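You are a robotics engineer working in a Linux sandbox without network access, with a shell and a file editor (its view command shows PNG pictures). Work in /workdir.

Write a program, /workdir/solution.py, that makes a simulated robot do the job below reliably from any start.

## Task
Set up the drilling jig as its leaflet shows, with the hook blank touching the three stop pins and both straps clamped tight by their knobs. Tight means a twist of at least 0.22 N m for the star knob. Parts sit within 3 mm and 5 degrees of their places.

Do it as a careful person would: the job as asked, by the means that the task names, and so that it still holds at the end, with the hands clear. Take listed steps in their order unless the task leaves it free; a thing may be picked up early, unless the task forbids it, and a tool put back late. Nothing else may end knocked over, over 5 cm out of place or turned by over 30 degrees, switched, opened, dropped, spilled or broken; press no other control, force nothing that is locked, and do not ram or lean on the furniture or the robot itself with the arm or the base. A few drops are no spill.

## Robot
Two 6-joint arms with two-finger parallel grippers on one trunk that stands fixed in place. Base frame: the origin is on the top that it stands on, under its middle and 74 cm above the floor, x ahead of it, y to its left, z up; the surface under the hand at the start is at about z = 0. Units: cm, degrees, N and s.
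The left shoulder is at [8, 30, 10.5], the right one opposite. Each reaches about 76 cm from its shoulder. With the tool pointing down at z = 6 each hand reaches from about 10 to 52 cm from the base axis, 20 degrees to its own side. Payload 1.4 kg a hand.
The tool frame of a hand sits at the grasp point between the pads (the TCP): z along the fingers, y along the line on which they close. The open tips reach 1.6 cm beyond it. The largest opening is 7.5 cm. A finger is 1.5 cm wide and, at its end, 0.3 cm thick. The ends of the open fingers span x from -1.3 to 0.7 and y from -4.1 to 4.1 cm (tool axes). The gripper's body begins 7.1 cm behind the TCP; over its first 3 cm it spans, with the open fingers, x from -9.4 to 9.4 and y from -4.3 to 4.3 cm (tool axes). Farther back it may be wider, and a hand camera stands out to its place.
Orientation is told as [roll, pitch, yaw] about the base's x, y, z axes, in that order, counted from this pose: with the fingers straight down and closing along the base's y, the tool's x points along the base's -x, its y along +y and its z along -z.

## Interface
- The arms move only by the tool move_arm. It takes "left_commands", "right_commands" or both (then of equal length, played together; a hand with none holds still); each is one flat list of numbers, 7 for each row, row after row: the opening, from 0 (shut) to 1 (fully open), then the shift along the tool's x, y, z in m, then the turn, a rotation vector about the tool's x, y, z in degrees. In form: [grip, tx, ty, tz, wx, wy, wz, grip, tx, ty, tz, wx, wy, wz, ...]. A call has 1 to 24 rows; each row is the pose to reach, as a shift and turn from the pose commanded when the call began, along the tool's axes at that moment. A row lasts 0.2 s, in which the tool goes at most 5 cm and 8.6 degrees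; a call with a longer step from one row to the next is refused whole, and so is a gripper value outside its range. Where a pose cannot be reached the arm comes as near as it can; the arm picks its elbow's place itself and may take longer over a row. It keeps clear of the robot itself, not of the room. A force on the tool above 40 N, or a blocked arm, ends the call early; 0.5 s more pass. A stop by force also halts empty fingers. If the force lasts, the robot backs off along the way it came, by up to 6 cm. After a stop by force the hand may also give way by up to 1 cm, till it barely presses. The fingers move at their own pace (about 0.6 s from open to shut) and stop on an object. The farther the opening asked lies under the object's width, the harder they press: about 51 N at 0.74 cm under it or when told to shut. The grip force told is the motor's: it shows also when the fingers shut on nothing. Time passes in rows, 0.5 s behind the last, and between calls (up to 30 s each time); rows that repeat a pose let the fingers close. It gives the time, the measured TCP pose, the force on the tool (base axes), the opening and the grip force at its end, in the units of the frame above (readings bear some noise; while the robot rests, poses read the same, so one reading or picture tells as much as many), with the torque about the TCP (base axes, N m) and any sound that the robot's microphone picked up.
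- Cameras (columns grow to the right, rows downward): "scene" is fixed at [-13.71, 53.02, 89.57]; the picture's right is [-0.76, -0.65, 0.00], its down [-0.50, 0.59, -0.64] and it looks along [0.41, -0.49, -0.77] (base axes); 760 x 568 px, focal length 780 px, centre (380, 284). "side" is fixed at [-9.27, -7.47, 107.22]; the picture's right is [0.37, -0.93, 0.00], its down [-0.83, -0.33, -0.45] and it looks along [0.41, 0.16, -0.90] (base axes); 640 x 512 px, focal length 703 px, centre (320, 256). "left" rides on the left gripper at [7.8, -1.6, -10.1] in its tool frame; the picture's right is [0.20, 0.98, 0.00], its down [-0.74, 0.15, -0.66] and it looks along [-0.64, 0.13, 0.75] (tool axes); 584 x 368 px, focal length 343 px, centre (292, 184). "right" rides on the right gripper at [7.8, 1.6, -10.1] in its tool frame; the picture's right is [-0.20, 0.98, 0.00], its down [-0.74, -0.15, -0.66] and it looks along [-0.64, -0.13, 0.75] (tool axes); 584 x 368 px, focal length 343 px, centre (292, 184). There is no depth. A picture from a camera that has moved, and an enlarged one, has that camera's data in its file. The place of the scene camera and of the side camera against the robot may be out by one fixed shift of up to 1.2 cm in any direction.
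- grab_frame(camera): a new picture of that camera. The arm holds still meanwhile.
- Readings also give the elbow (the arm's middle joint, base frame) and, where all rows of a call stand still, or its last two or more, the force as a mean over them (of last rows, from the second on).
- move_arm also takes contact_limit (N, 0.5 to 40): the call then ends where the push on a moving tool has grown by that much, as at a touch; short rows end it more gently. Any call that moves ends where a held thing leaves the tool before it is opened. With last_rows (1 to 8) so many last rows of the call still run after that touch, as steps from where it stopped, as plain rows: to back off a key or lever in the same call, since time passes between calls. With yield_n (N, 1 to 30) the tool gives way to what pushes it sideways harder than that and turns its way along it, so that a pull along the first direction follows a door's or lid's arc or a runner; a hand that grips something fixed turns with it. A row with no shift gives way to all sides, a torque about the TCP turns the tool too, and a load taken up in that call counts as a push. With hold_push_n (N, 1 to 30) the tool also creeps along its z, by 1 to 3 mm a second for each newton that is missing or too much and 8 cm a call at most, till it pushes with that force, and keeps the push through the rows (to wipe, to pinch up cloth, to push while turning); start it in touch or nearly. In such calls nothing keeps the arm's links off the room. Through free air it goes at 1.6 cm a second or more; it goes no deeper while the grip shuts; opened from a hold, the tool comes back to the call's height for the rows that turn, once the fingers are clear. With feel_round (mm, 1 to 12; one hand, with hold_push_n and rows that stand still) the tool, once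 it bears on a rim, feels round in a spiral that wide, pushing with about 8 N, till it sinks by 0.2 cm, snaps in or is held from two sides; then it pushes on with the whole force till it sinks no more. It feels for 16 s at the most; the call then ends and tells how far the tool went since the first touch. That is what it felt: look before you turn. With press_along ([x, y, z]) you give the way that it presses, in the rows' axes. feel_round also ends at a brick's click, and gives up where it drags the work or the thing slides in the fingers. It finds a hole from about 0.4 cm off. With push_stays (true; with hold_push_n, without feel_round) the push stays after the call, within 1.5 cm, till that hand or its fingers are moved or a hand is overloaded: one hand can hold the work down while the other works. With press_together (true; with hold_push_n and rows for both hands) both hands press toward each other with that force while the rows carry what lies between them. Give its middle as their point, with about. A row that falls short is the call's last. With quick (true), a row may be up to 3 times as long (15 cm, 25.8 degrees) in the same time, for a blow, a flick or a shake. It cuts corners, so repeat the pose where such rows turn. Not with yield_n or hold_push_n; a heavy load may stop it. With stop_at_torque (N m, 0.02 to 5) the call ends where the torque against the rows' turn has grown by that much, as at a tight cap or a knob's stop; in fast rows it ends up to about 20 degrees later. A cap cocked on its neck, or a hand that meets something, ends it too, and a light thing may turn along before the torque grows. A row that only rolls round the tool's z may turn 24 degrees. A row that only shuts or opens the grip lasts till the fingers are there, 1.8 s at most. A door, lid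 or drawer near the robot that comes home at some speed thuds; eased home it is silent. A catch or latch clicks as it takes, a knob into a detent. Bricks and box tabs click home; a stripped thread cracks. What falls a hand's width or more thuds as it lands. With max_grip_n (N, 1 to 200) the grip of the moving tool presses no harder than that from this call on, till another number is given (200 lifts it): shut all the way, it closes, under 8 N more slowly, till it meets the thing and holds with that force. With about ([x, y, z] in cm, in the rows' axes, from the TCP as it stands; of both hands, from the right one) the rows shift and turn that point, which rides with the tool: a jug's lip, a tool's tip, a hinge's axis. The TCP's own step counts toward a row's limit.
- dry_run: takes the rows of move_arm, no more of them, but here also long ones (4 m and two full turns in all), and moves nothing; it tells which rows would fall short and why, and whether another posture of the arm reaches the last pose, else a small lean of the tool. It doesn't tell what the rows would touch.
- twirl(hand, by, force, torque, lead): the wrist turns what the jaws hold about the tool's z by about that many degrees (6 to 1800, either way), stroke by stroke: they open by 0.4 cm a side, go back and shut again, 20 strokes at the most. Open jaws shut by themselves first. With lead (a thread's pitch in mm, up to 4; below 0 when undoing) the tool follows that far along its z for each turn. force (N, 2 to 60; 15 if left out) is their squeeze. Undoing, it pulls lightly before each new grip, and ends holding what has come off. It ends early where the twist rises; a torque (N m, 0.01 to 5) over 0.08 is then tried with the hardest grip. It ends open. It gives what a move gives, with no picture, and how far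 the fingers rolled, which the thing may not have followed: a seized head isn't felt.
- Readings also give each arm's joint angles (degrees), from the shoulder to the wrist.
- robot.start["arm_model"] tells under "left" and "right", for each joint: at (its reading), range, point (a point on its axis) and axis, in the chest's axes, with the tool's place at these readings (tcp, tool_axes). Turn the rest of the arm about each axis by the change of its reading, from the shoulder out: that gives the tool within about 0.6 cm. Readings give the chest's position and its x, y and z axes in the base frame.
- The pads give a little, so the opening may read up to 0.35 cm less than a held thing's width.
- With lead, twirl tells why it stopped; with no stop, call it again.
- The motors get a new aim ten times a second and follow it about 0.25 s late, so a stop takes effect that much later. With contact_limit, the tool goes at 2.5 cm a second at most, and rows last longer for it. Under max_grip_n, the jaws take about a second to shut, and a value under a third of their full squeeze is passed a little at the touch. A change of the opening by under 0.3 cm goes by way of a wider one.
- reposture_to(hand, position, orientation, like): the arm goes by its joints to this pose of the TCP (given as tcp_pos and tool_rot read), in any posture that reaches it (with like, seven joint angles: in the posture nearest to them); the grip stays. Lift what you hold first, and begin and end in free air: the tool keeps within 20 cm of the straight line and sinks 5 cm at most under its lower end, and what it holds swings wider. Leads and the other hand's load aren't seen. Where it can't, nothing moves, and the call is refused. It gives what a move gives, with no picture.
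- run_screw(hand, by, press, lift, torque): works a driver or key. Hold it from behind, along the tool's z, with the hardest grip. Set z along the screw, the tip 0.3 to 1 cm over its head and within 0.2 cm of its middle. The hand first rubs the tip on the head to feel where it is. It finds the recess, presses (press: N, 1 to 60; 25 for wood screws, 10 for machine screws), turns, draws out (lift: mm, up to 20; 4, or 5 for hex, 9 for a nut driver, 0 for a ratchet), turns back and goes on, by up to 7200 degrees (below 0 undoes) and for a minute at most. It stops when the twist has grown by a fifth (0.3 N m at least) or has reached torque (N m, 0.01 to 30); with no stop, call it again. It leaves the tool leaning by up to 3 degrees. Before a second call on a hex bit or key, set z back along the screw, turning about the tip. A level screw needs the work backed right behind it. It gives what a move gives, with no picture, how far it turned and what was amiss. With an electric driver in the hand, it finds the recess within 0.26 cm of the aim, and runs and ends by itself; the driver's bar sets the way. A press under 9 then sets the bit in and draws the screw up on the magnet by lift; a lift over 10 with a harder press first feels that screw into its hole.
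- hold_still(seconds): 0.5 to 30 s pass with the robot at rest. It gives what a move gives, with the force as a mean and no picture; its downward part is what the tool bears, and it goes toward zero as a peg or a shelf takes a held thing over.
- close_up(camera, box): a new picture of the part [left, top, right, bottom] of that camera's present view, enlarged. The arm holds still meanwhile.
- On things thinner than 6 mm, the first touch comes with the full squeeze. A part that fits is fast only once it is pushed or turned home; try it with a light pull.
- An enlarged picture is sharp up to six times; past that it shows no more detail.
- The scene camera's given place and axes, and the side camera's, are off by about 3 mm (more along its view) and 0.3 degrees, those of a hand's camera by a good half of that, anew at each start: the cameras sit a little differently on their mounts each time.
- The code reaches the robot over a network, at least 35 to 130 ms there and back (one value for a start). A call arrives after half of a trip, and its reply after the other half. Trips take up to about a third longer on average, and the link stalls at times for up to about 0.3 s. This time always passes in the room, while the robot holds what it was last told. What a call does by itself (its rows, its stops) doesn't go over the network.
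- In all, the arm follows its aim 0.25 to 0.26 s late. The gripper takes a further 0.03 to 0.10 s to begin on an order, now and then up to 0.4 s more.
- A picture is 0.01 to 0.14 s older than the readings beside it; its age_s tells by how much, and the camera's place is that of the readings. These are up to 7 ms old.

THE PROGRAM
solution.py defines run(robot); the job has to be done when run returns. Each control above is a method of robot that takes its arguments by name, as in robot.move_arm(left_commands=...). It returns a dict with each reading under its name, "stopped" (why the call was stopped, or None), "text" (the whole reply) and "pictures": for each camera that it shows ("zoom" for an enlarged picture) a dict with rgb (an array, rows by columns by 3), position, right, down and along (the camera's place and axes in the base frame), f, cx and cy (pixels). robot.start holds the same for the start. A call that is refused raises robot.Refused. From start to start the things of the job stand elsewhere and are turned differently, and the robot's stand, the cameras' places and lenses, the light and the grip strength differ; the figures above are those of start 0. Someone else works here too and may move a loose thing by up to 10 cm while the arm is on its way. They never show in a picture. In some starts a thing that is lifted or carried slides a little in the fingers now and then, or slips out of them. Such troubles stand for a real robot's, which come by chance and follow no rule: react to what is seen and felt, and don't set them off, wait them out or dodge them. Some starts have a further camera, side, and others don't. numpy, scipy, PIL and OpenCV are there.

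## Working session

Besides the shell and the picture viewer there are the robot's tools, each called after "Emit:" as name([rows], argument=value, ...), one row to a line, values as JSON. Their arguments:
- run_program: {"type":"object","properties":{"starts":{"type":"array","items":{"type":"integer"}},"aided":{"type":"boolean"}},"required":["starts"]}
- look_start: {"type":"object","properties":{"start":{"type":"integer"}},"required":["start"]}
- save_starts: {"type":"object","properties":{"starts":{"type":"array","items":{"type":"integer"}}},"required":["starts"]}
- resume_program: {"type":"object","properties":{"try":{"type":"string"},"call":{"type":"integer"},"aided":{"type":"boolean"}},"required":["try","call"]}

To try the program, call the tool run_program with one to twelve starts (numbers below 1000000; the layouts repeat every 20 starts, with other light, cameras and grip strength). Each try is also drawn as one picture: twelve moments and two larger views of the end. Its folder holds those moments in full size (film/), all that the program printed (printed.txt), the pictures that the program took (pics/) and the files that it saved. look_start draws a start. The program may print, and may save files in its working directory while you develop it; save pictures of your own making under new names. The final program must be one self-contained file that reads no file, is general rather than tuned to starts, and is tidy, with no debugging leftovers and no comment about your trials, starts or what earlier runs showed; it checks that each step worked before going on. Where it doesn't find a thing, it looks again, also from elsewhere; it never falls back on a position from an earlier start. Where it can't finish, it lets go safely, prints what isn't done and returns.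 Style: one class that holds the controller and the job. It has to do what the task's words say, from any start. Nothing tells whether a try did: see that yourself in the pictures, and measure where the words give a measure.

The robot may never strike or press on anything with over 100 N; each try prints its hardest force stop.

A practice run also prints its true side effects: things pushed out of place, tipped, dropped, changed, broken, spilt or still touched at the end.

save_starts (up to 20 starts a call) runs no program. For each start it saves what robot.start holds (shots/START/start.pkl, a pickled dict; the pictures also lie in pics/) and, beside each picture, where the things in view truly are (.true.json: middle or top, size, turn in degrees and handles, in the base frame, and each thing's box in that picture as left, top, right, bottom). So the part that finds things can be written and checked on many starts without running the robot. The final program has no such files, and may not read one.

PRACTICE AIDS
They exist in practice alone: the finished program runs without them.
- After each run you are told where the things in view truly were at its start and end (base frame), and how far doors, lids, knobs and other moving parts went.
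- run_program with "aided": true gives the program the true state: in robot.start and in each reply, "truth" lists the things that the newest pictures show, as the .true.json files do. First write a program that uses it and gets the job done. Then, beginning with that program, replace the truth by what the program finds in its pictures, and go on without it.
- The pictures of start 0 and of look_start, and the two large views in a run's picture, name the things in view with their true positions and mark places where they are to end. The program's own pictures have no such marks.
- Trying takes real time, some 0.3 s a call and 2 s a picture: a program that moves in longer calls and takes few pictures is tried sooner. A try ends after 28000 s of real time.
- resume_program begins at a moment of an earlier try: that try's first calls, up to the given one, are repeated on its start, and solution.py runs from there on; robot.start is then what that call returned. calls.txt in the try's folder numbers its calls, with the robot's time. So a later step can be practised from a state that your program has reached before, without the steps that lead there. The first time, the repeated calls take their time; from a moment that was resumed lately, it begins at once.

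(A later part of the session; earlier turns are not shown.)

Emit:
run_program(starts=[32,34,35,36,38,39,45,49,50,41,43,48], aided=true)

```text
start 32: the program ran to its end; ended at 1068 s after 494 calls; force stops 0; side effects: none; picture: runs/020_start32/film.png
truly, at the start (base frame, cm): stop pin middle [21.0, 22.5, 3.5], turned -90.0 degrees; stop pin middle [21.0, 28.0, 3.5], turned -90.0 degrees; stop pin middle [21.0, 33.5, 3.5], turned -90.0 degrees; hook blank middle [29.5, 30.5, 2.2], turned -87.0 degrees; drilling template middle [39.5, 30.5, 2.5], turned -90.0 degrees; small drill bush middle [41.6, -21.0, 2.2], turned -105.0 degrees; large drill bush middle [18.6, -40.8, 1.1], turned 10.0 degrees; heel block middle [52.1, -29.6, 2.5], turned 44.0 degrees; clamp strap middle [26.8, -19.5, 2.7], turned 0.0 degrees; heel block middle [35.7, -38.2, 2.5], turned -81.0 degrees; clamp strap middle [33.6, -19.5, 2.7], turned 0.0 degrees; star knob middle [23.5, -31.5, 3.3], turned -90.0 degrees; star knob middle [32.5, -31.5, 3.3], turned -90.0 degrees; drilling jig project board middle [42.0, 4.0, 1.4], turned -90.0 degrees; jig plate middle [29.7, 4.0, 4.4], turned -90.0 degrees; drilling jig leaflet middle [58.2, 4.0, 14.5], turned -90.0 degrees
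truly, at the end (base frame, cm): stop pin middle [21.5, 0.0, 3.9], turned -120.0 degrees; stop pin middle [24.7, 13.5, 3.9], turned -140.0 degrees; stop pin middle [21.5, 8.0, 3.9], turned -149.0 degrees; hook blank middle [24.8, 4.0, 3.7], turned -90.0 degrees; drilling template middle [23.2, 4.0, 5.0], turned -90.0 degrees; small drill bush middle [24.4, 6.2, 5.7], turned -50.0 degrees; large drill bush middle [24.4, 1.7, 5.7], turned 66.0 degrees; heel block middle [35.5, 10.7, 4.1], turned 90.0 degrees; clamp strap middle [29.9, -2.7, 5.8], turned -90.0 degrees; heel block middle [35.5, -2.9, 4.1], turned -90.0 degrees; clamp strap middle [29.9, 10.7, 5.8], turned -90.0 degrees; star knob middle [29.9, 10.8, 7.6], turned 4.0 degrees; star knob middle [29.9, -2.8, 7.6], turned 22.0 degrees
494|136|1068s >> The jig is set up.

start 34: the program ran to its end; ended at 1265 s after 615 calls; force stops 0; side effects: none; picture: runs/020_start34/film.png
truly, at the start (base frame, cm): stop pin middle [26.0, 32.5, 3.5], turned -90.0 degrees; stop pin middle [26.0, 38.0, 3.5], turned -90.0 degrees; stop pin middle [26.0, 43.5, 3.5], turned -90.0 degrees; hook blank middle [34.5, 40.5, 2.2], turned -87.0 degrees; drilling template middle [44.5, 40.5, 2.5], turned -90.0 degrees; small drill bush middle [45.4, -8.3, 2.2], turned -179.0 degrees; large drill bush middle [41.6, -26.3, 2.2], turned -145.0 degrees; heel block middle [31.4, -31.0, 2.1], turned 147.0 degrees; clamp strap middle [31.8, -9.5, 2.7], turned 0.0 degrees; heel block middle [56.0, -21.5, 2.5], turned -40.0 degrees; clamp strap middle [38.6, -9.5, 2.7], turned 0.0 degrees; star knob middle [28.5, -21.5, 3.3], turned -90.0 degrees; star knob middle [37.5, -21.5, 3.3], turned -90.0 degrees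; jig plate middle [34.7, 14.0, 4.4], turned -90.0 degrees; drilling jig project board middle [47.0, 14.0, 1.4], turned -90.0 degrees; drilling jig leaflet middle [63.2, 14.0, 14.5], turned -90.0 degrees
truly, at the end (base frame, cm): stop pin middle [29.7, 23.6, 3.9], turned -124.0 degrees; stop pin middle [26.4, 18.0, 3.9], turned -146.0 degrees; stop pin middle [26.4, 10.0, 3.9], turned -169.0 degrees; hook blank middle [29.7, 14.1, 3.7], turned 90.0 degrees; drilling template middle [28.1, 14.1, 5.0], turned -90.0 degrees; small drill bush middle [29.2, 16.3, 5.7], turned 68.0 degrees; large drill bush middle [29.3, 11.8, 5.7], turned -99.0 degrees; heel block middle [40.4, 20.8, 4.1], turned -90.0 degrees; clamp strap middle [34.9, 7.3, 5.8], turned 90.0 degrees; heel block middle [40.4, 7.2, 4.1], turned -90.0 degrees; clamp strap middle [34.8, 20.9, 5.8], turned 90.0 degrees; star knob middle [34.9, 20.8, 7.6], turned 90.0 degrees; jig plate middle [34.7, 14.0, 4.4], turned -90.0 degrees
615|155|1265s >> The jig is set up.

start 35: the program ran to its end; ended at 925 s after 445 calls; force stops 0; side effects: none; picture: runs/020_start35/film.png
truly, at the start (base frame, cm): stop pin middle [26.0, 22.5, 3.5], turned -90.0 degrees; stop pin middle [26.0, 28.0, 3.5], turned -90.0 degrees; stop pin middle [26.0, 33.5, 3.5], turned -90.0 degrees; hook blank middle [34.5, 30.5, 2.2], turned -87.0 degrees; drilling template middle [44.5, 30.5, 2.5], turned -90.0 degrees; small drill bush middle [32.0, -38.6, 2.2], turned 131.0 degrees; large drill bush middle [16.4, -17.6, 1.0], turned 149.0 degrees; heel block middle [48.2, -12.4, 2.5], turned 94.0 degrees; clamp strap middle [31.8, -19.5, 2.7], turned 0.0 degrees; heel block middle [45.4,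 -31.8, 2.5], turned 21.0 degrees; clamp strap middle [38.6, -19.5, 2.7], turned 0.0 degrees; star knob middle [28.5, -31.5, 3.3], turned -90.0 degrees; star knob middle [37.5, -31.5, 3.3], turned -90.0 degrees; jig plate middle [34.7, 4.0, 4.4], turned -90.0 degrees; drilling jig project board middle [47.0, 4.0, 1.4], turned -90.0 degrees; drilling jig leaflet middle [63.2, 4.0, 14.5], turned -90.0 degrees
truly, at the end (base frame, cm): stop pin middle [29.8, 13.6, 3.9], turned -105.0 degrees; stop pin middle [26.5, 8.0, 3.9], turned -135.0 degrees; stop pin middle [26.5, 0.0, 3.9], turned -150.0 degrees; hook blank middle [29.8, 4.1, 3.7], turned -90.0 degrees; drilling template middle [28.3, 4.0, 5.0], turned -90.0 degrees; small drill bush middle [29.5, 6.2, 5.7], turned -153.0 degrees; large drill bush middle [29.4, 1.7, 5.7], turned 171.0 degrees; heel block middle [40.5, -2.8, 4.1], turned 90.0 degrees; clamp strap middle [34.8, -2.9, 5.8], turned -90.0 degrees; heel block middle [40.5, 10.8, 4.1], turned -90.0 degrees; clamp strap middle [34.8, 10.7, 5.8], turned -90.0 degrees; star knob middle [34.9, 10.8, 7.6], turned 61.0 degrees; star knob middle [34.9, -2.8, 7.6], turned 16.0 degrees
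445|112|925s >> The jig is set up.

start 36: the program ran to its end; ended at 978 s after 463 calls; force stops 0; side effects: none; picture: runs/020_start36/film.png
truly, at the start (base frame, cm): stop pin middle [26.0, 22.5, 3.5], turned -90.0 degrees; stop pin middle [26.0, 28.0, 3.5], turned -90.0 degrees; stop pin middle [26.0, 33.5, 3.5], turned -90.0 degrees; hook blank middle [34.5, 30.5, 2.2], turned -87.0 degrees; drilling template middle [44.5, 30.5, 2.5], turned -90.0 degrees; small drill bush middle [51.2, -4.5, 2.2], turned 160.0 degrees; large drill bush middle [49.4, -14.3, 2.2], turned -67.0 degrees; heel block middle [45.2, -36.0, 2.5], turned 100.0 degrees; clamp strap middle [31.8, -19.5, 2.7], turned 0.0 degrees; heel block middle [55.4, -26.1, 2.5], turned -57.0 degrees; clamp strap middle [38.6, -19.5, 2.7], turned 0.0 degrees; star knob middle [28.5, -31.5, 3.3], turned -90.0 degrees; star knob middle [37.5, -31.5, 3.3], turned -90.0 degrees; jig plate middle [34.7, 4.0, 4.4], turned -90.0 degrees; drilling jig project board middle [47.0, 4.0, 1.4], turned -90.0 degrees; drilling jig leaflet middle [63.2, 4.0, 14.5], turned -90.0 degrees
truly, at the end (base frame, cm): stop pin middle [26.5, 8.0, 3.9], turned -121.0 degrees; stop pin middle [29.7, 13.5, 3.9], turned -122.0 degrees; stop pin middle [26.4, 0.0, 3.9], turned -167.0 degrees; hook blank middle [29.7, 4.0, 3.7], turned 90.0 degrees; drilling template middle [28.1, 3.9, 5.0], turned -90.0 degrees; small drill bush middle [29.3, 6.2, 5.7], turned 174.0 degrees; large drill bush middle [29.3, 1.7, 5.7], turned -67.0 degrees; heel block middle [40.5, -2.8, 4.1], turned 90.0 degrees; clamp strap middle [35.0, -2.8, 5.8], turned -90.0 degrees; heel block middle [40.5, 10.8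, 4.1], turned 90.0 degrees; clamp strap middle [34.8, 10.7, 5.8], turned -90.0 degrees; star knob middle [34.9, 10.8, 7.6], turned 65.0 degrees; star knob middle [34.9, -2.8, 7.6], turned 23.0 degrees
463|113|978s >> The jig is set up.

start 38: the program ran to its end; ended at 873 s after 430 calls; force stops 0; side effects: none; picture: runs/020_start38/film.png
truly, at the start (base frame, cm): stop pin middle [26.0, 12.5, 3.5], turned -90.0 degrees; stop pin middle [26.0, 18.0, 3.5], turned -90.0 degrees; stop pin middle [26.0, 23.5, 3.5], turned -90.0 degrees; hook blank middle [31.5, 27.7, 2.2], turned -94.0 degrees; drilling template middle [44.5, 20.5, 2.5], turned -90.0 degrees; small drill bush middle [27.4, -46.3, 2.2], turned 40.0 degrees; large drill bush middle [18.6, -5.2, 1.0], turned 60.0 degrees; heel block middle [16.7, -24.0, 1.3], turned -24.0 degrees; clamp strap middle [31.8, -29.5, 2.7], turned 0.0 degrees; heel block middle [47.9, -40.3, 2.5], turned 117.0 degrees; clamp strap middle [38.6, -29.5, 2.7], turned 0.0 degrees; star knob middle [28.5, -41.5, 3.3], turned -90.0 degrees; star knob middle [37.5, -41.5, 3.3], turned -90.0 degrees; jig plate middle [34.7, -6.0, 4.4], turned -90.0 degrees; drilling jig project board middle [47.0, -6.0, 1.4], turned -90.0 degrees; drilling jig leaflet middle [63.2, -6.0, 14.5], turned -90.0 degrees
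truly, at the end (base frame, cm): stop pin middle [26.5, -10.0, 3.9], turned -122.0 degrees; stop pin middle [29.7, 3.6, 3.9], turned -101.0 degrees; stop pin middle [26.5, -2.0, 3.9], turned -135.0 degrees; hook blank middle [29.8, -5.9, 3.7], turned 90.0 degrees; drilling template middle [28.2, -6.0, 5.0], turned -90.0 degrees; small drill bush middle [29.3, -3.7, 5.7], turned 129.0 degrees; large drill bush middle [29.4, -8.2, 5.7], turned 90.0 degrees; heel block middle [40.5, 0.8, 4.1], turned -90.0 degrees; clamp strap middle [34.8, 0.7, 5.8], turned 90.0 degrees; heel block middle [40.5, -12.8, 4.1], turned 90.0 degrees; clamp strap middle [34.9, -12.9, 5.8], turned 90.0 degrees; star knob middle [34.9, 0.8, 7.6], turned 18.0 degrees; star knob middle [34.9, -12.8, 7.6], turned -4.0 degrees
430|109|873s >> The jig is set up.

start 39: the program ran to its end; ended at 964 s after 471 calls; force stops 0; side effects: none; picture: runs/020_start39/film.png
truly, at the start (base frame, cm): stop pin middle [26.0, 22.5, 3.5], turned -90.0 degrees; stop pin middle [26.0, 28.0, 3.5], turned -90.0 degrees; stop pin middle [26.0, 33.5, 3.5], turned -90.0 degrees; hook blank middle [34.5, 30.5, 2.2], turned -87.0 degrees; drilling template middle [44.5, 30.5, 2.5], turned -90.0 degrees; small drill bush middle [22.1, -17.6, 2.2], turned -143.0 degrees; large drill bush middle [21.5, -33.0, 2.2], turned -83.0 degrees; heel block middle [49.1, -14.8, 2.5], turned -4.0 degrees; clamp strap middle [31.8, -19.5, 2.7], turned 0.0 degrees; heel block middle [48.9, -30.7, 2.5], turned 162.0 degrees; clamp strap middle [38.6, -19.5, 2.7], turned 0.0 degrees; star knob middle [28.5, -31.5, 3.3], turned -90.0 degrees; star knob middle [37.5, -31.5, 3.3], turned -90.0 degrees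; jig plate middle [34.7, 4.0, 4.4], turned -90.0 degrees; drilling jig project board middle [47.0, 4.0, 1.4], turned -90.0 degrees; drilling jig leaflet middle [63.2, 4.0, 14.5], turned -90.0 degrees
truly, at the end (base frame, cm): stop pin middle [26.5, 8.0, 3.9], turned -104.0 degrees; stop pin middle [26.5, 0.0, 3.9], turned -132.0 degrees; stop pin middle [29.7, 13.5, 3.9], turned -135.0 degrees; hook blank middle [29.8, 4.0, 3.7], turned -90.0 degrees; drilling template middle [28.2, 4.0, 5.0], turned -91.0 degrees; small drill bush middle [29.4, 6.2, 5.7], turned -83.0 degrees; large drill bush middle [29.3, 1.7, 5.7], turned 8.0 degrees; heel block middle [40.5, -2.9, 4.1], turned -90.0 degrees; clamp strap middle [34.8, -2.8, 5.8], turned -90.0 degrees; heel block middle [40.5, 10.8, 4.1], turned -90.0 degrees; clamp strap middle [34.8, 10.7, 5.8], turned -90.0 degrees; star knob middle [34.9, 10.8, 7.6], turned 57.0 degrees; star knob middle [34.9, -2.8, 7.6], turned 6.0 degrees
471|119|964s >> The jig is set up.

start 45: the program ran to its end; ended at 995 s after 483 calls; force stops 0; side effects: none; picture: runs/020_start45/film.png
truly, at the start (base frame, cm): stop pin middle [26.0, 22.5, 3.5], turned -90.0 degrees; stop pin middle [26.0, 28.0, 3.5], turned -90.0 degrees; stop pin middle [26.0, 33.5, 3.5], turned -90.0 degrees; hook blank middle [35.8, 31.7, 2.2], turned -83.0 degrees; drilling template middle [44.5, 30.5, 2.5], turned -90.0 degrees; small drill bush middle [21.1, 4.4, 2.2], turned -99.0 degrees; large drill bush middle [25.4, -18.4, 2.2], turned 14.0 degrees; heel block middle [46.1, -21.8, 2.5], turned 128.0 degrees; clamp strap middle [31.8, -19.5, 2.7], turned 0.0 degrees; heel block middle [27.0, -41.2, 2.1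], turned -39.0 degrees; clamp strap middle [38.6, -19.5, 2.7], turned 0.0 degrees; star knob middle [28.5, -31.5, 3.3], turned -90.0 degrees; star knob middle [37.5, -31.5, 3.3], turned -90.0 degrees; jig plate middle [34.7, 4.0, 4.4], turned -90.0 degrees; drilling jig project board middle [47.0, 4.0, 1.4], turned -90.0 degrees; drilling jig leaflet middle [63.2, 4.0, 14.5], turned -90.0 degrees
truly, at the end (base frame, cm): stop pin middle [26.5, 8.0, 3.9], turned -105.0 degrees; stop pin middle [29.8, 13.5, 3.9], turned -121.0 degrees; stop pin middle [26.5, 0.0, 3.9], turned -166.0 degrees; hook blank middle [29.7, 4.0, 3.7], turned -90.0 degrees; drilling template middle [28.2, 4.0, 5.0], turned -89.0 degrees; small drill bush middle [29.3, 6.3, 5.7], turned -129.0 degrees; large drill bush middle [29.4, 1.8, 5.7], turned 13.0 degrees; heel block middle [40.5, -2.8, 4.1], turned 90.0 degrees; clamp strap middle [34.8, -2.8, 5.8], turned -90.0 degrees; heel block middle [40.5, 10.8, 4.1], turned 90.0 degrees; clamp strap middle [35.0, 10.7, 5.8], turned 90.0 degrees; star knob middle [34.9, 10.8, 7.6], turned 62.0 degrees; star knob middle [34.9, -2.8, 7.6], turned 18.0 degrees
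483|115|995s >> The jig is set up.

start 49: the program ran to its end; ended at 983 s after 465 calls; force stops 0; side effects: none; picture: runs/020_start49/film.png
truly, at the start (base frame, cm): stop pin middle [26.0, 27.5, 3.5], turned -90.0 degrees; stop pin middle [26.0, 33.0, 3.5], turned -90.0 degrees; stop pin middle [26.0, 38.5, 3.5], turned -90.0 degrees; hook blank middle [33.1, 42.1, 2.2], turned 96.0 degrees; drilling template middle [44.5, 35.5, 2.5], turned -90.0 degrees; small drill bush middle [15.6, -10.2, 1.0], turned 110.0 degrees; large drill bush middle [33.6, -32.1, 2.2], turned -112.0 degrees; heel block middle [46.3, -10.4, 2.5], turned 128.0 degrees; clamp strap middle [31.8, -14.5, 2.7], turned 0.0 degrees; heel block middle [48.6, -26.9, 2.5], turned 45.0 degrees; clamp strap middle [38.6, -14.5, 2.7], turned 0.0 degrees; star knob middle [28.5, -26.5, 3.3], turned -90.0 degrees; star knob middle [37.5, -26.5, 3.3], turned -90.0 degrees; jig plate middle [34.7, 9.0, 4.4], turned -90.0 degrees; drilling jig project board middle [47.0, 9.0, 1.4], turned -90.0 degrees; drilling jig leaflet middle [63.2, 9.0, 14.5], turned -90.0 degrees
truly, at the end (base frame, cm): stop pin middle [26.5, 13.0, 3.9], turned -135.0 degrees; stop pin middle [29.8, 18.6, 3.9], turned -135.0 degrees; stop pin middle [26.5, 5.0, 3.9], turned -166.0 degrees; hook blank middle [29.7, 9.0, 3.7], turned -90.0 degrees; drilling template middle [28.2, 8.9, 5.0], turned -90.0 degrees; small drill bush middle [29.4, 11.2, 5.7], turned 156.0 degrees; large drill bush middle [29.4, 6.7, 5.7], turned -112.0 degrees; heel block middle [40.5, 2.2, 4.1], turned 90.0 degrees; clamp strap middle [34.8, 2.1, 5.8], turned -90.0 degrees; heel block middle [40.5, 15.8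, 4.1], turned -90.0 degrees; clamp strap middle [35.0, 15.9, 5.8], turned 90.0 degrees; star knob middle [34.9, 2.2, 7.6], turned 56.0 degrees; star knob middle [34.9, 15.8, 7.6], turned 74.0 degrees; jig plate middle [34.7, 9.0, 4.4], turned -90.0 degrees
465|116|983s >> The jig is set up.

start 50: the program ran to its end; ended at 919 s after 438 calls; force stops 0; side effects: none; picture: runs/020_start50/film.png
truly, at the start (base frame, cm): stop pin middle [26.0, 2.5, 3.5], turned -90.0 degrees; stop pin middle [26.0, 8.0, 3.5], turned -90.0 degrees; stop pin middle [26.0, 13.5, 3.5], turned -90.0 degrees; hook blank middle [36.2, 9.7, 2.2], turned -86.0 degrees; drilling template middle [44.5, 10.5, 2.5], turned -90.0 degrees; small drill bush middle [30.5, -30.9, 2.2], turned 57.0 degrees; large drill bush middle [21.7, -58.8, 2.2], turned -165.0 degrees; heel block middle [47.4, -38.8, 2.5], turned 104.0 degrees; clamp strap middle [31.8, -39.5, 2.7], turned 0.0 degrees; heel block middle [55.4, -51.0, 2.5], turned -133.0 degrees; clamp strap middle [38.6, -39.5, 2.7], turned 0.0 degrees; star knob middle [28.5, -51.5, 3.3], turned -90.0 degrees; star knob middle [37.5, -51.5, 3.3], turned -90.0 degrees
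truly, at the end (base frame, cm): stop pin middle [26.5, -20.0, 3.9], turned -121.0 degrees; stop pin middle [26.5, -12.0, 3.9], turned -90.0 degrees; stop pin middle [29.8, -6.4, 3.9], turned -105.0 degrees; hook blank middle [29.7, -15.9, 3.7], turned -90.0 degrees; drilling template middle [28.2, -16.0, 5.0], turned -90.0 degrees; small drill bush middle [29.4, -13.8, 5.7], turned 57.0 degrees; large drill bush middle [29.3, -18.3, 5.7], turned -84.0 degrees; heel block middle [40.5, -22.8, 4.1], turned 90.0 degrees; clamp strap middle [35.0, -22.8, 5.8], turned 90.0 degrees; heel block middle [40.5, -9.2, 4.1], turned -90.0 degrees; clamp strap middle [34.9, -9.3, 5.8], turned 90.0 degrees; star knob middle [34.9, -22.8, 7.6], turned 52.0 degrees; star knob middle [34.9, -9.2, 7.6], turned 68.0 degrees; jig plate middle [34.7, -16.0, 4.4], turned -90.0 degrees
438|101|919s >> The jig is set up.

start 41: the program ran to its end; ended at 1009 s after 488 calls; force stops 0; side effects: none; picture: runs/020_start41/film.png
truly, at the start (base frame, cm): stop pin middle [26.0, 32.5, 3.5], turned -90.0 degrees; stop pin middle [26.0, 38.0, 3.5], turned -90.0 degrees; stop pin middle [26.0, 43.5, 3.5], turned -90.0 degrees; hook blank middle [34.5, 40.5, 2.2], turned -87.0 degrees; drilling template middle [44.5, 40.5, 2.5], turned -90.0 degrees; small drill bush middle [21.9, 6.6, 2.2], turned 155.0 degrees; large drill bush middle [41.7, -26.8, 2.2], turned -176.0 degrees; heel block middle [50.1, -18.4, 2.5], turned -58.0 degrees; clamp strap middle [31.8, -9.5, 2.7], turned 0.0 degrees; heel block middle [17.3, -4.5, 1.9], turned 40.0 degrees; clamp strap middle [38.6, -9.5, 2.7], turned 0.0 degrees; star knob middle [28.5, -21.5, 3.3], turned -90.0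 degrees; star knob middle [37.5, -21.5, 3.3], turned -90.0 degrees; jig plate middle [34.8, 14.0, 4.4], turned -90.0 degrees; drilling jig project board middle [47.0, 14.0, 1.4], turned -90.0 degrees; drilling jig leaflet middle [63.2, 14.0, 14.5], turned -90.0 degrees
truly, at the end (base frame, cm): stop pin middle [26.5, 18.0, 3.9], turned -120.0 degrees; stop pin middle [29.7, 23.6, 3.9], turned -117.0 degrees; stop pin middle [26.5, 10.0, 3.9], turned -166.0 degrees; hook blank middle [29.7, 14.1, 3.7], turned 90.0 degrees; drilling template middle [28.2, 14.0, 5.0], turned -90.0 degrees; small drill bush middle [29.4, 16.3, 5.7], turned -156.0 degrees; large drill bush middle [29.4, 11.8, 5.7], turned -131.0 degrees; heel block middle [40.5, 7.2, 4.1], turned -90.0 degrees; clamp strap middle [34.9, 7.3, 5.8], turned 90.0 degrees; heel block middle [40.5, 20.8, 4.1], turned 90.0 degrees; clamp strap middle [34.8, 20.9, 5.8], turned 90.0 degrees; star knob middle [34.9, 20.8, 7.6], turned 69.0 degrees; star knob middle [34.9, 7.2, 7.6], turned 43.0 degrees; jig plate middle [34.7, 14.0, 4.4], turned -90.0 degrees
488|119|1009s >> The jig is set up.

start 43: the program ran to its end; ended at 988 s after 487 calls; force stops 0; side effects: none; picture: runs/020_start43/film.png
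truly, at the start (base frame, cm): stop pin middle [26.0, 32.5, 3.5], turned -90.0 degrees; stop pin middle [26.0, 38.0, 3.5], turned -90.0 degrees; stop pin middle [26.0, 43.5, 3.5], turned -90.0 degrees; hook blank middle [34.5, 40.5, 2.2], turned -87.0 degrees; drilling template middle [44.5, 40.5, 2.5], turned -90.0 degrees; small drill bush middle [25.1, -26.3, 2.2], turned -167.0 degrees; large drill bush middle [18.6, 17.1, 1.0], turned 168.0 degrees; heel block middle [47.0, -18.9, 2.5], turned 26.0 degrees; clamp strap middle [31.8, -9.5, 2.7], turned 0.0 degrees; heel block middle [21.8, -19.3, 2.5], turned 12.0 degrees; clamp strap middle [38.6, -9.5, 2.7], turned 0.0 degrees; star knob middle [28.5, -21.5, 3.3], turned -90.0 degrees; star knob middle [37.5, -21.5, 3.3], turned -90.0 degrees; jig plate middle [34.7, 14.0, 4.4], turned -90.0 degrees; drilling jig project board middle [47.0, 14.0, 1.4], turned -90.0 degrees; drilling jig leaflet middle [63.2, 14.0, 14.5], turned -90.0 degrees
truly, at the end (base frame, cm): stop pin middle [26.5, 10.0, 3.9], turned -148.0 degrees; stop pin middle [26.5, 18.0, 3.9], turned -150.0 degrees; stop pin middle [29.7, 23.6, 3.9], turned -150.0 degrees; hook blank middle [29.8, 14.1, 3.7], turned 90.0 degrees; drilling template middle [28.2, 14.0, 5.0], turned -90.0 degrees; small drill bush middle [29.5, 16.2, 5.7], turned -94.0 degrees; large drill bush middle [29.4, 11.7, 5.7], turned 152.0 degrees; heel block middle [40.6, 20.8, 4.1], turned -90.0 degrees; clamp strap middle [34.9, 7.3, 5.8], turned 90.0 degrees; heel block middle [40.5, 7.2, 4.1], turned 90.0 degrees; clamp strap middle [34.8, 20.9, 5.8], turned 90.0 degrees; star knob middle [34.9, 7.2, 7.6], turned 62.0 degrees; star knob middle [34.9, 20.8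, 7.6], turned 87.0 degrees; jig plate middle [34.8, 14.0, 4.4], turned -90.0 degrees
487|120|988s >> The jig is set up.

start 48: the program ran to its end; ended at 1012 s after 480 calls; force stops 0; side effects: none; picture: runs/020_start48/film.png
truly, at the start (base frame, cm): stop pin middle [26.0, 22.5, 3.5], turned -90.0 degrees; stop pin middle [26.0, 28.0, 3.5], turned -90.0 degrees; stop pin middle [26.0, 33.5, 3.5], turned -90.0 degrees; hook blank middle [33.0, 36.3, 2.2], turned 91.0 degrees; drilling template middle [44.5, 30.5, 2.5], turned -90.0 degrees; small drill bush middle [21.4, -35.7, 2.2], turned 134.0 degrees; large drill bush middle [17.5, -5.9, 1.0], turned -121.0 degrees; heel block middle [48.2, -19.7, 2.5], turned -82.0 degrees; clamp strap middle [31.8, -19.5, 2.7], turned 0.0 degrees; heel block middle [46.1, -28.4, 2.5], turned -5.0 degrees; clamp strap middle [38.6, -19.5, 2.7], turned 0.0 degrees; star knob middle [28.5, -31.5, 3.3], turned -90.0 degrees; star knob middle [37.5, -31.5, 3.3], turned -90.0 degrees; jig plate middle [34.7, 4.0, 4.4], turned -90.0 degrees; drilling jig project board middle [47.0, 4.0, 1.4], turned -90.0 degrees; drilling jig leaflet middle [63.2, 4.0, 14.5], turned -90.0 degrees
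truly, at the end (base frame, cm): stop pin middle [26.5, 8.0, 3.9], turned -121.0 degrees; stop pin middle [29.8, 13.6, 3.9], turned -121.0 degrees; stop pin middle [26.5, 0.0, 3.9], turned -165.0 degrees; hook blank middle [29.8, 4.0, 3.7], turned -90.0 degrees; drilling template middle [28.2, 4.0, 5.0], turned -89.0 degrees; small drill bush middle [29.4, 6.3, 5.7], turned -135.0 degrees; large drill bush middle [29.5, 1.8, 5.7], turned -106.0 degrees; heel block middle [40.5, -2.8, 4.1], turned -90.0 degrees; clamp strap middle [34.9, -2.8, 5.8], turned -90.0 degrees; heel block middle [40.5, 10.8, 4.1], turned 90.0 degrees; clamp strap middle [34.9, 10.8, 5.8], turned -90.0 degrees; star knob middle [34.9, 10.8, 7.6], turned 64.0 degrees; star knob middle [34.9, -2.8, 7.6], turned 5.0 degrees
480|116|1012s >> The jig is set up.
```

```bash
cd /workdir; for s in 32 34 35 36 38 39 45 49 50 41 43 48; do echo "== $s"; head -n -2 runs/020_start$s/brief.txt | cut -c1-170 | head -14; tail -1 runs/020_start$s/brief.txt | cut -c1-420; done
```

```text
== 32
292|111|596s    held knob 0.88 d [0.07 -0.01 0.02 -0.11 3.98 -0.19] w 3.65 true[29.93 -3.75] y71 t2 z8.9 [29.99 -3.69 8.86]
382|121|803s    held knob 0.76 d [0.06 -0.01 -0.02 -0.08 2.90 -0.04] w 3.66 true[11.93 -8.05] y-29 t2 z1.5 [11.88 -8.03 1.52]
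pin:l0/1 pin:l0/1 pin:l0/1 bla:l0/0 gap[0.02 0.03 0.00] push gap[-0.05 -0.05 0.01] tem:l0/1 gap[-0.03 -0.03 -0.01] sma:r0/1 lar:r12r-33r0/1 blo:r0/1 blo:r19/1 str:r0/1 str:r13/5 gap[-0.03 -0.04 -0.02] kno:r0/3 screw:True kno:r0l0/1 screw:True screw:True gap[-0.03 -0.04 -0.04]
== 34
176|69|366s >> Trouble: the small bush does not go in.
223|77|468s >> Trouble: the small bush does not go in.
pin:l0/1 pin:l0/1 pin:l0/2 bla:l0/0 gap[-0.04 -0.04 -0.01] tem:l0/1 gap[-0.07 -0.04 -0.02] sma:l-10l0/73 lar:r13/1 blo:r19/1 blo:r0l0/1 str:l7/1 str:l13/2 gap[-0.04 -0.05 -0.05] kno:r0l0/7 screw:True kno:r0l0/5 screw:True screw:True gap[-0.04 -0.05 -0.04]
== 35
359|100|703s    held knob 0.91 d [0.03 0.00 0.08 0.08 4.01 -0.14] w 3.66 true[34.42 10.13] y110 t1 z8.8 [34.40 10.03 8.86]
pin:l0/2 pin:l0/2 pin:l0/1 bla:l0/0 gap[-0.00 -0.02 -0.01] tem:l0/1 gap[-0.01 -0.00 -0.02] sma:r7/1 lar:r0/6 blo:r7/1 blo:r0l0/1 str:r0/1 str:r19/2 gap[-0.03 -0.03 -0.05] kno:r0/1 screw:True kno:r0l0/5 screw:True screw:True gap[-0.03 -0.03 -0.05]
== 36
pin:l0/2 pin:l0/3 pin:l0/1 bla:l0/0 gap[-0.04 -0.03 -0.01] tem:l0/1 gap[-0.06 -0.03 -0.03] sma:r19/1 lar:r7/4 blo:r7/1 blo:r13l0/1 str:r0/1 str:r19/6 gap[0.01 0.01 -0.01] kno:r0/1 screw:True kno:r0l0/5 screw:True screw:True gap[-0.01 0.01 -0.03]
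== 38
165|66|293s    held block 0.74 d [-0.04 -0.01 0.14 -0.44 -0.30 0.11] w 5.06 true[41.53 0.25] y-90 t1 z4.6 [41.53 0.22 4.60]
180|70|318s    ! {} ['stopped in row 20 (right hand): the held thing left the tool; the commanded pose is now the measured one'] 7.48 0.0
181|70|319s >> Trouble: the strap has slipped out of the fingers.
242|88|427s    held knob 0.93 d [0.07 -0.02 -0.00 -0.15 3.74 -0.14] w 3.64 true[35.93 -13.05] y51 t1 z8.7 [35.98 -13.05 8.72]
331|98|634s    held knob 0.89 d [0.06 -0.02 0.01 -0.13 3.34 -0.05] w 3.65 true[35.83 0.55] y70 t2 z8.9 [35.89 0.55 8.94]
pin:l7/1 pin:l0/1 pin:l0/1 bla:l7/0 gap[-0.05 -0.03 -0.01] tem:l0/1 gap[-0.00 -0.01 -0.02] sma:r0/1 lar:r0/1 blo:r0/1 blo:r7/1 str:r0r0/1 str:r7/1 gap[-0.02 -0.01 -0.03] kno:r0/2 screw:True kno:r0/5 screw:True screw:True gap[-0.04 -0.02 -0.03]
== 39
71|31|124s    held blank 0.82 d [-0.04 -0.00 0.66 -0.01 -1.44 0.02] w 5.41 true[30.42 3.91] y-90 t2 z6.6 [30.40 3.82 6.73]
115|44|198s    held small bush 0.74 d [0.09 -0.00 1.02 0.05 -1.29 -0.01] w 1.76 true[23.12 -17.69] y-157 t0 z1.2 [23.16 -17.57 1.16]
174|61|297s    held block 0.72 d [-0.00 0.00 0.25 0.04 -1.09 0.16] w 5.06 true[41.42 -2.99] y-90 t1 z4.4 [41.49 -2.99 4.44]
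196|66|340s    held block 0.80 d [-0.04 -0.00 0.68 -0.15 -1.82 -0.02] w 5.09 true[14.02 -4.09] y180 t3 z0.5 [14.05 -3.83 0.61]
216|70|374s    ! {} ['stopped in row 9 (left hand): the held thing left the tool; the commanded pose is now the measured one'] 0.0 6.55
217|70|374s >> Trouble: the block has slipped out of the fingers.
230|76|391s    held block 0.67 d [-0.10 -0.01 0.57 0.11 -3.32 -0.08] w 5.07 true[41.62 10.81] y-90 t5 z4.1 [41.77 10.79 4.28]
395|109|756s    held knob 0.89 d [0.03 0.01 0.06 0.14 1.29 -0.00] w 3.63 true[35.82 10.81] y110 t3 z8.6 [35.81 10.80 8.67]
pin:l0/1 pin:l0/2 pin:l0/1 bla:l0/0 gap[-0.02 -0.03 0.00] tem:l0/1 gap[-0.00 -0.01 -0.01] sma:r7r7/7 lar:r0/4 blo:r7/3 blo:r0l7l0/3 str:r7/2 str:r25/4 gap[0.02 0.01 -0.05] kno:r0/1 screw:True kno:r0l0/1 screw:True screw:True gap[0.02 0.01 -0.06]
== 45
70|31|121s    held blank 0.46 d [-0.01 0.01 0.02 0.17 0.01 -0.09] w 5.46 true[35.47 32.63] y-83 t0 z2.2 [35.47 32.56 2.11]
pin:l0/2 pin:l0/2 pin:l0/1 bla:l0/0 gap[-0.02 -0.04 0.04] push push gap[-0.05 -0.05 0.01] tem:l0/2 gap[-0.06 -0.05 -0.02] sma:l0/4 lar:r0/5 blo:r0/1 blo:r0l0/2 str:r0/1 str:r-10/5 gap[-0.08 -0.07 -0.04] kno:r0/1 screw:True kno:r0l0/5 screw:True screw:True gap[-0.08 -0.07 -0.04]
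== 49
pin:l0/2 pin:l0/2 pin:l0/1 bla:l0/0 gap[0.01 0.03 0.00] push gap[-0.04 -0.04 0.01] tem:l0/1 gap[-0.05 -0.03 -0.00] sma:l0/1 lar:r0/1 blo:r7/1 blo:r0l0/1 str:r7/1 str:l25/5 gap[-0.05 -0.03 -0.02] kno:r0l0/1 screw:True kno:r0l0/1 screw:True screw:True gap[-0.05 -0.05 -0.03]
== 50
142|47|282s >> Trouble: the large bush is not where it was.
157|53|314s    held large bush 0.84 d [0.08 -0.01 -0.01 -0.01 3.52 0.01] w 2.06 true[30.42 -18.34] y-84 t2 z6.9 [30.30 -18.40 6.90]
pin:r0/2 pin:r0/2 pin:l0/1 bla:r13/0 gap[-0.07 -0.02 -0.03] tem:l19/2 gap[-0.05 -0.03 -0.02] sma:r0/1 lar:r0r0/1 blo:r0/1 blo:r19/1 str:r0/1 str:r0/2 gap[-0.06 -0.05 0.01] kno:r0/5 screw:True kno:r0/3 screw:True screw:True gap[-0.07 -0.06 0.01]
== 41
52|25|92s    held pin 0.83 d [0.02 -0.01 0.46 0.11 0.38 -0.01] w 0.86 true[25.61 38.40] y-86 t1 z3.1 [25.67 38.38 3.15]
68|30|117s    held blank 0.46 d [-0.01 0.01 0.00 -0.00 0.06 0.10] w 5.44 true[34.11 40.90] y-87 t0 z2.2 [34.18 40.98 2.18]
166|60|300s    ! {} ['left hand out of reach, approached as far as the arm can: row 18 (row 18: joint 4 at its end (1 is at the shoulder); short by 1.0 cm and 1.0 degrees
184|65|336s   does not sit block [-0.56 -0.94 0.52 9.80 0.55 -1.13] true[39.61 20.10] y90 t13 z2.8
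271|91|492s    held knob 0.83 d [0.03 0.00 0.08 0.11 4.23 -0.09] w 3.65 true[34.31 7.70] y100 t1 z8.8 [34.27 7.55 8.87]
391|108|775s    held knob 0.85 d [0.03 -0.00 0.08 -0.01 3.97 -0.02] w 3.69 true[34.51 21.30] y120 t1 z8.8 [34.53 21.22 8.80]
pin:l0/1 pin:l0/2 pin:l0/1 bla:l0/0 gap[-0.02 -0.01 -0.00] tem:l0/1 gap[-0.04 -0.01 -0.01] sma:l0/1 lar:r13/1 blo:r13/1 blo:l-10l0/10 str:l7/1 str:l13/4 gap[-0.06 -0.04 -0.02] kno:r0l0/11 screw:True kno:r0l0/5 screw:True screw:True gap[-0.06 -0.04 -0.00]
== 43
159|57|294s    held block 0.77 d [0.24 -0.00 0.34 0.07 4.22 0.00] w 5.03 true[39.46 7.06] y90 t6 z3.7 [39.41 7.06 3.96]
234|77|424s    held strap 0.81 d [0.12 -0.00 0.23 -0.14 3.54 -0.06] w 2.11 true[33.66 20.46] y90 t4 z8.1 [33.59 20.48 8.59]
266|86|488s >> Trouble: the knob is not where it was.
pin:l0/2 pin:l0/2 pin:l0/3 bla:l0/0 gap[-0.04 -0.03 -0.01] tem:l0/1 gap[-0.03 -0.02 -0.01] sma:r19/6 lar:l0/3 blo:l13/1 blo:r0l7/1 str:l7/3 str:l13/2 gap[-0.02 -0.02 -0.01] kno:r0l0l0/5 screw:True kno:r0l0/5 screw:True screw:True gap[-0.01 -0.02 -0.00]
== 48
284|89|536s    held knob 0.87 d [0.08 -0.01 -0.01 -0.04 3.09 -0.14] w 3.65 true[34.41 -2.78] y61 t2 z9.0 [34.41 -2.75 9.00]
pin:l0/2 pin:l0/2 pin:l0/1 bla:l0/0 gap[-0.03 -0.03 0.05] push push gap[-0.05 -0.06 0.01] tem:l0/2 gap[-0.02 -0.02 -0.01] sma:r7/1 lar:l0/2 blo:r7/1 blo:r0l0/3 str:r0/5 str:r19/5 gap[-0.04 -0.03 0.01] kno:r0/2 screw:True kno:r0l0/5 screw:True screw:True gap[-0.04 -0.03 0.01]
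```

View /workdir/runs/020_start34/film.png

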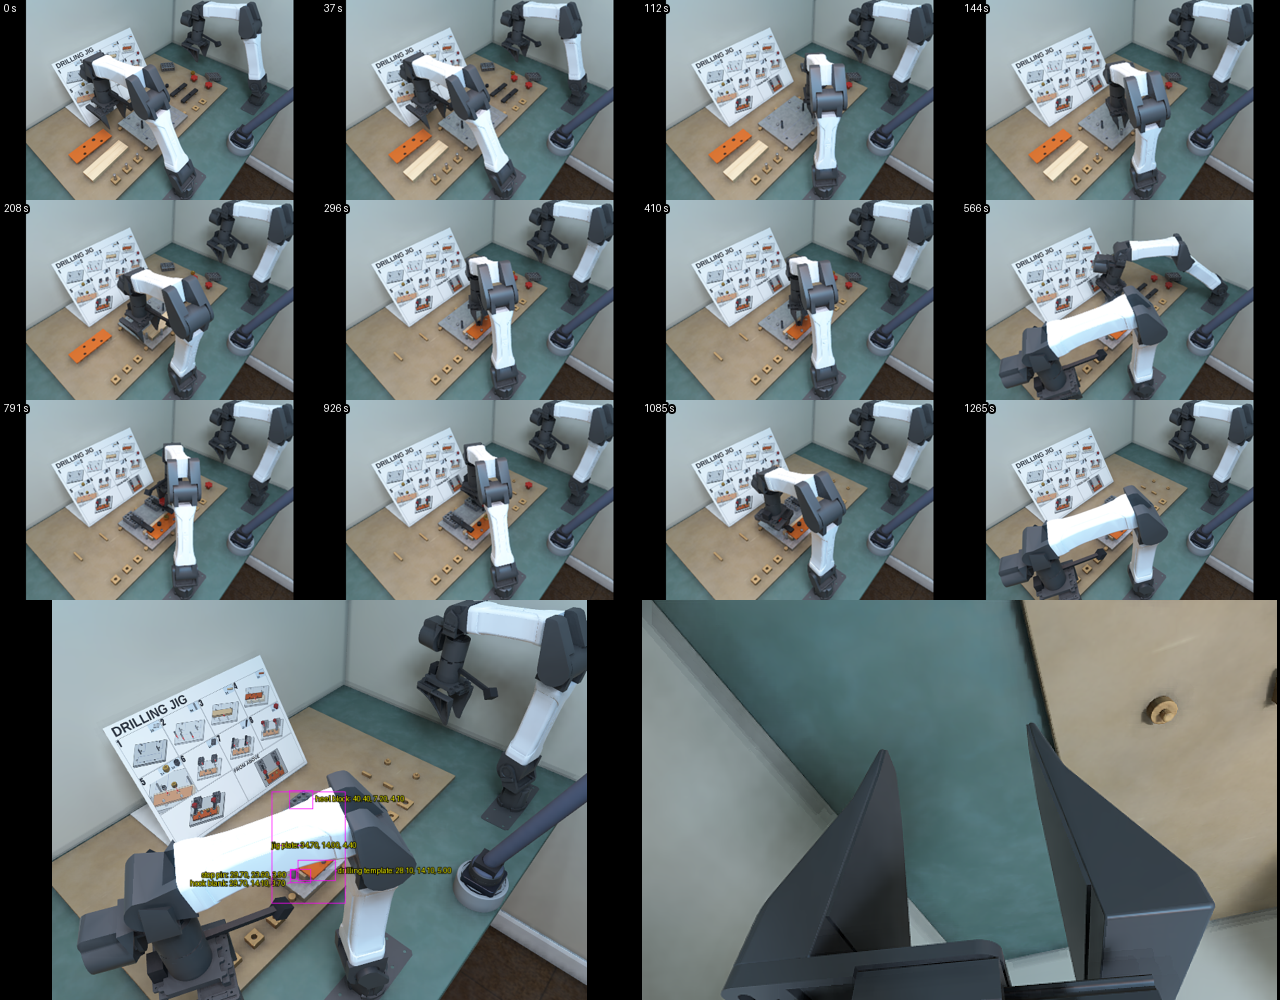

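```bash
cd /workdir; grep -E "SCREW" runs/020_start34/trace.txt; awk '/== small bush/{f=1} /== large bush/{f=0} f' runs/020_start34/trace.txt | cut -c1-190 | awk 'NR<=34'
```

```text
492|135|982s SCREW True [34.33 7.20 6.02] true[34.13 7.16] y53 t0 z6.3
602|151|1234s SCREW True [34.09 20.82 6.34] true[34.13 20.76] y90 t0 z6.3
609|153|1244s SCREW True [34.16 7.31 5.96] true[34.13 7.16] y53 t0 z6.3
120|59|243s == small bush
120|59|243s   plan small bush left lean -10 final cost 5.3 [44.64 -8.39 1.20] 0.4s
123|60|250s    look l sure 0.69/404 c23 d [-0.03 0.45 -0.04 -0.24 0.02 0.05] small bush 0.79/48 [-0.06 -0.01 -0.00 -0.06 0.05 -0.03] 0.5s
125|61|253s    look l sure 0.72/316 c11 d [-0.07 0.07 0.03 -0.18 -0.12 0.03] small bush 0.67/53 [0.00 0.02 -0.00 -0.11 0.04 -0.03] 0.4s
131|62|260s    look l sure 0.69/329 c5 d [0.12 0.09 0.00 -0.25 -0.11 0.10] 0.3s
131|62|260s    held small bush 0.71 d [-0.01 0.00 0.03 0.00 0.14 0.00] w 1.59 true[44.53 -8.44] y-170 t1 z2.9 [44.58 -8.44 2.95]
134|63|271s    look l sure 0.80/970 c7 d [-0.05 0.06 0.01 -0.16 -0.23 -0.02] 0.2s
134|63|271s    held small bush 0.70 d [0.00 0.00 0.00 0.00 -0.01 0.00] w 1.59 true[28.33 16.26] y70 t1 z6.8 [28.34 16.22 6.84]
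135|63|274s      peck aim [0.00 0.00 0.58] at [-0.07 -0.04 0.57 -0.01 0.13 -0.17] F [ 2.  -0.6  5.8]
136|63|276s      peck aim [0.07 0.05 0.57] at [0.02 0.01 0.55 -0.01 0.14 0.02] F [ 1.5 -2.   6.2]
137|63|278s      peck aim [0.08 0.06 0.57] at [0.02 0.07 0.56 0.27 -0.15 0.06] F [ 2.2 -0.6  6.7]
138|63|281s      peck aim [0.11 -0.04 0.56] at [0.11 -0.08 0.52 0.06 -0.07 0.09] F [ 1.  -0.5  7.5]
139|64|281s    look l sure 0.79/979 c9 d [-0.04 0.14 0.07 0.01 -0.12 0.09] 0.1s
139|64|281s    held small bush 0.68 d [0.00 0.00 0.00 0.00 -0.01 0.00] w 1.59 true[28.63 16.36] y70 t1 z5.3 [28.58 16.32 5.28]
140|64|284s      peck aim [-0.05 0.08 0.56] at [-0.05 0.01 0.55 0.04 -0.20 -0.14] F [ 3.5 -1.5  6.9]
141|64|286s      peck aim [0.03 -0.08 0.55] at [0.14 -0.12 0.58 0.12 0.03 -0.02] F [ 4.6 -1.5  8.3]
142|64|288s      peck aim [-0.04 -0.08 0.55] at [-0.03 -0.10 0.54 0.13 0.02 0.07] F [ 3.2 -1.5  7. ]
143|64|291s      peck aim [-0.07 0.15 0.55] at [-0.15 0.15 0.58 0.13 0.20 -0.02] F [ 1.9 -0.1  7. ]
144|64|293s      peck aim [0.10 0.12 0.55] at [0.06 0.06 0.55 0.06 0.00 -0.13] F [ 1.8 -0.8  6.7]
145|64|296s      peck aim [0.02 0.19 0.55] at [-0.10 0.18 0.55 0.21 0.28 0.08] F [ 2.8 -2.4  8.1]
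146|65|296s    look l sure 0.77/973 c3 d [-0.07 0.02 0.06 -0.00 0.02 -0.01] 0.1s
146|65|296s    held small bush 0.68 d [0.00 0.00 0.00 0.00 -0.01 0.00] w 1.59 true[28.33 16.46] y70 t0 z5.3 [28.34 16.47 5.31]
147|65|299s      peck aim [-0.10 -0.00 0.55] at [-0.10 -0.00 0.57 -0.16 -0.24 0.65] F [ 3.  -1.7  8.8]
148|65|301s      peck aim [0.18 0.11 0.55] at [0.18 0.12 0.59 0.05 -0.08 -0.47] F [ 4.6 -2.3  8. ]
149|65|304s      peck aim [-0.00 -0.17 0.57] at [-0.09 -0.18 0.59 0.06 0.01 -0.17] F [ 1.7 -0.7  6.9]
150|65|306s      peck aim [0.07 0.19 0.57] at [0.05 0.14 0.58 0.26 -0.06 0.48] F [ 4.2 -1.3  8.1]
151|65|309s      peck aim [0.19 0.02 0.58] at [0.12 0.01 0.57 0.04 -0.08 -0.70] F [ 3.4 -1.9  8. ]
152|65|312s      peck aim [-0.17 -0.01 0.58] at [-0.20 0.01 0.55 0.41 0.08 -0.13] F [ 4.4 -2.   8.8]
153|66|312s    look l sure 0.75/970 c3 d [-0.00 0.07 0.06 -0.01 -0.01 0.13] 0.1s
153|66|312s    held small bush 0.67 d [0.00 0.00 0.00 0.00 -0.01 0.00] w 1.59 true[28.33 16.36] y70 t0 z5.3 [28.30 16.35 5.31]
154|66|315s      peck aim [0.07 -0.17 0.58] at [0.01 -0.25 0.63 0.21 0.12 0.73] F [ 3.  -1.1  7.5]
155|66|317s      peck aim [0.08 -0.09 0.58] at [0.01 -0.12 0.60 0.21 0.20 -0.68] F [ 2.8 -0.8  7.1]
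156|66|320s      peck aim [0.08 0.24 0.58] at [-0.11 0.24 0.59 0.07 0.22 -0.09] F [2.  0.  7.4]
157|66|323s      peck aim [0.30 0.02 0.59] at [0.29 -0.10 0.58 -0.13 -0.29 0.48] F [ 3.2 -1.1  8.7]
```

```bash
cd /workdir; grep -E "RESULT (templ|small|large)" runs/020_start34/trace.txt; grep -B12 "RESULT small" runs/020_start34/trace.txt | cut -c1-190; grep -B8 "RESULT templ" runs/020_start34/trace.txt | cut -c1-250
```

```text
116|57|235s RESULT template l0 pecks 1 [-0.04 0.05 -0.00] tilt 0.1 0.91 true[27.33 14.06] y-90 t0 z4.7
249|86|511s RESULT small bush l-10l0 pecks 73 [-0.01 0.05 -0.04] tilt 0.6 0.84 true[28.43 16.36] y68 t0 z4.7
268|92|543s RESULT large bush r13 pecks 1 [-0.01 0.03 -0.05] tilt 0.5 0.82 true[28.43 11.76] y-99 t0 z4.7
235|81|484s      confirm small bush 0.83 (was 0.86) [13.98 0.21 -0.01] tilt 0 true[14.03 0.16] y24 t0 z0.0
235|81|484s    find left small bush [13.98 0.21 -0.01]
235|81|484s   plan small bush left lean 0 final cost 1.2 [13.98 0.21 -0.01] 0.3s
237|82|495s    look l sure 0.76/291 c2 d [0.04 -0.02 0.08 -0.09 -0.04 0.09] small bush 0.85/50 [0.00 -0.08 -0.00 0.01 -0.00 -0.00] 0.1s
239|83|497s    look l sure 0.70/187 c1 d [0.00 0.03 0.03 0.02 0.01 0.06] small bush 0.79/55 [0.00 0.00 -0.00 -0.03 -0.04 0.01] 0.3s
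242|84|500s    look l sure 0.71/193 c1 d [0.01 0.01 -0.03 0.05 -0.01 0.09] 0.1s
242|84|500s    held small bush 0.76 d [-0.04 0.01 -0.02 -0.02 -0.74 -0.01] w 1.65 true[14.03 0.16] y24 t0 z1.0 [13.95 0.16 1.01]
244|85|504s    look l sure 0.66/1006 c6 d [0.02 -0.11 0.03 -0.00 0.11 -0.16] 0.6s
244|85|504s    held small bush 0.67 d [0.00 0.00 -0.00 0.00 -0.00 -0.00] w 1.65 true[28.43 16.36] y69 t1 z6.5 [28.47 16.34 6.54]
245|85|508s      peck aim [0.00 0.00 0.58] at [-0.05 0.01 0.01 -0.22 0.22 -0.06] F [ 1.8 -0.1  1.2]
246|85|509s      lowered small bush [-0.04 -0.02 0.00 -0.32 0.05 -0.15] F [ 3.  -1.   3.8]
249|86|511s    look l sure 0.68/1042 c4 d [0.08 -0.02 0.01 0.07 0.00 0.17] small bush 0.84/51 [-0.01 0.05 -0.04 -0.63 -0.10 0.00] 0.8s
249|86|511s RESULT small bush l-10l0 pecks 73 [-0.01 0.05 -0.04] tilt 0.6 0.84 true[28.43 16.36] y68 t0 z4.7
103|54|216s    look l sure 0.89/304 c2 d [0.01 0.06 0.02 0.07 -0.09 0.04] template 0.91/284 [0.06 -0.07 -0.01 0.04 0.16 -0.09] 0.1s
106|55|219s    look l sure 0.81/42 c2 d [0.02 0.05 -0.03 0.11 -0.08 -0.07] 0.1s
106|55|219s    held template 0.85 d [0.02 0.01 0.00 0.23 0.03 -0.03] w 5.72 true[43.73 40.46] y-90 t0 z3.4 [43.81 40.41 3.45]
109|56|226s    look l sure 0.80/317 c2 d [0.04 0.06 0.06 0.06 -0.01 0.12] 0.1s
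109|56|226s    held template 0.75 d [0.00 0.00 0.00 0.00 -0.01 -0.03] w 5.72 true[27.33 14.06] y-90 t0 z7.7 [27.32 14.09 7.73]
110|56|229s      peck aim [0.00 0.00 1.42] at [0.02 0.01 0.98 -0.06 -0.13 0.09] F [ 1.6 -1.5  1.4]
112|56|232s      lowered template [0.05 0.09 0.03 -0.06 -0.01 0.08] F [ 0.3 -1.9  4.3]
116|57|235s    look l sure 0.82/727 c4 d [-0.04 -0.11 0.04 0.04 -0.05 -0.18] template 0.91/249 [-0.04 0.05 -0.02 0.01 -0.13 -0.20] 0.1s
116|57|235s RESULT template l0 pecks 1 [-0.04 0.05 -0.00] tilt 0.1 0.91 true[27.33 14.06] y-90 t0 z4.7
```

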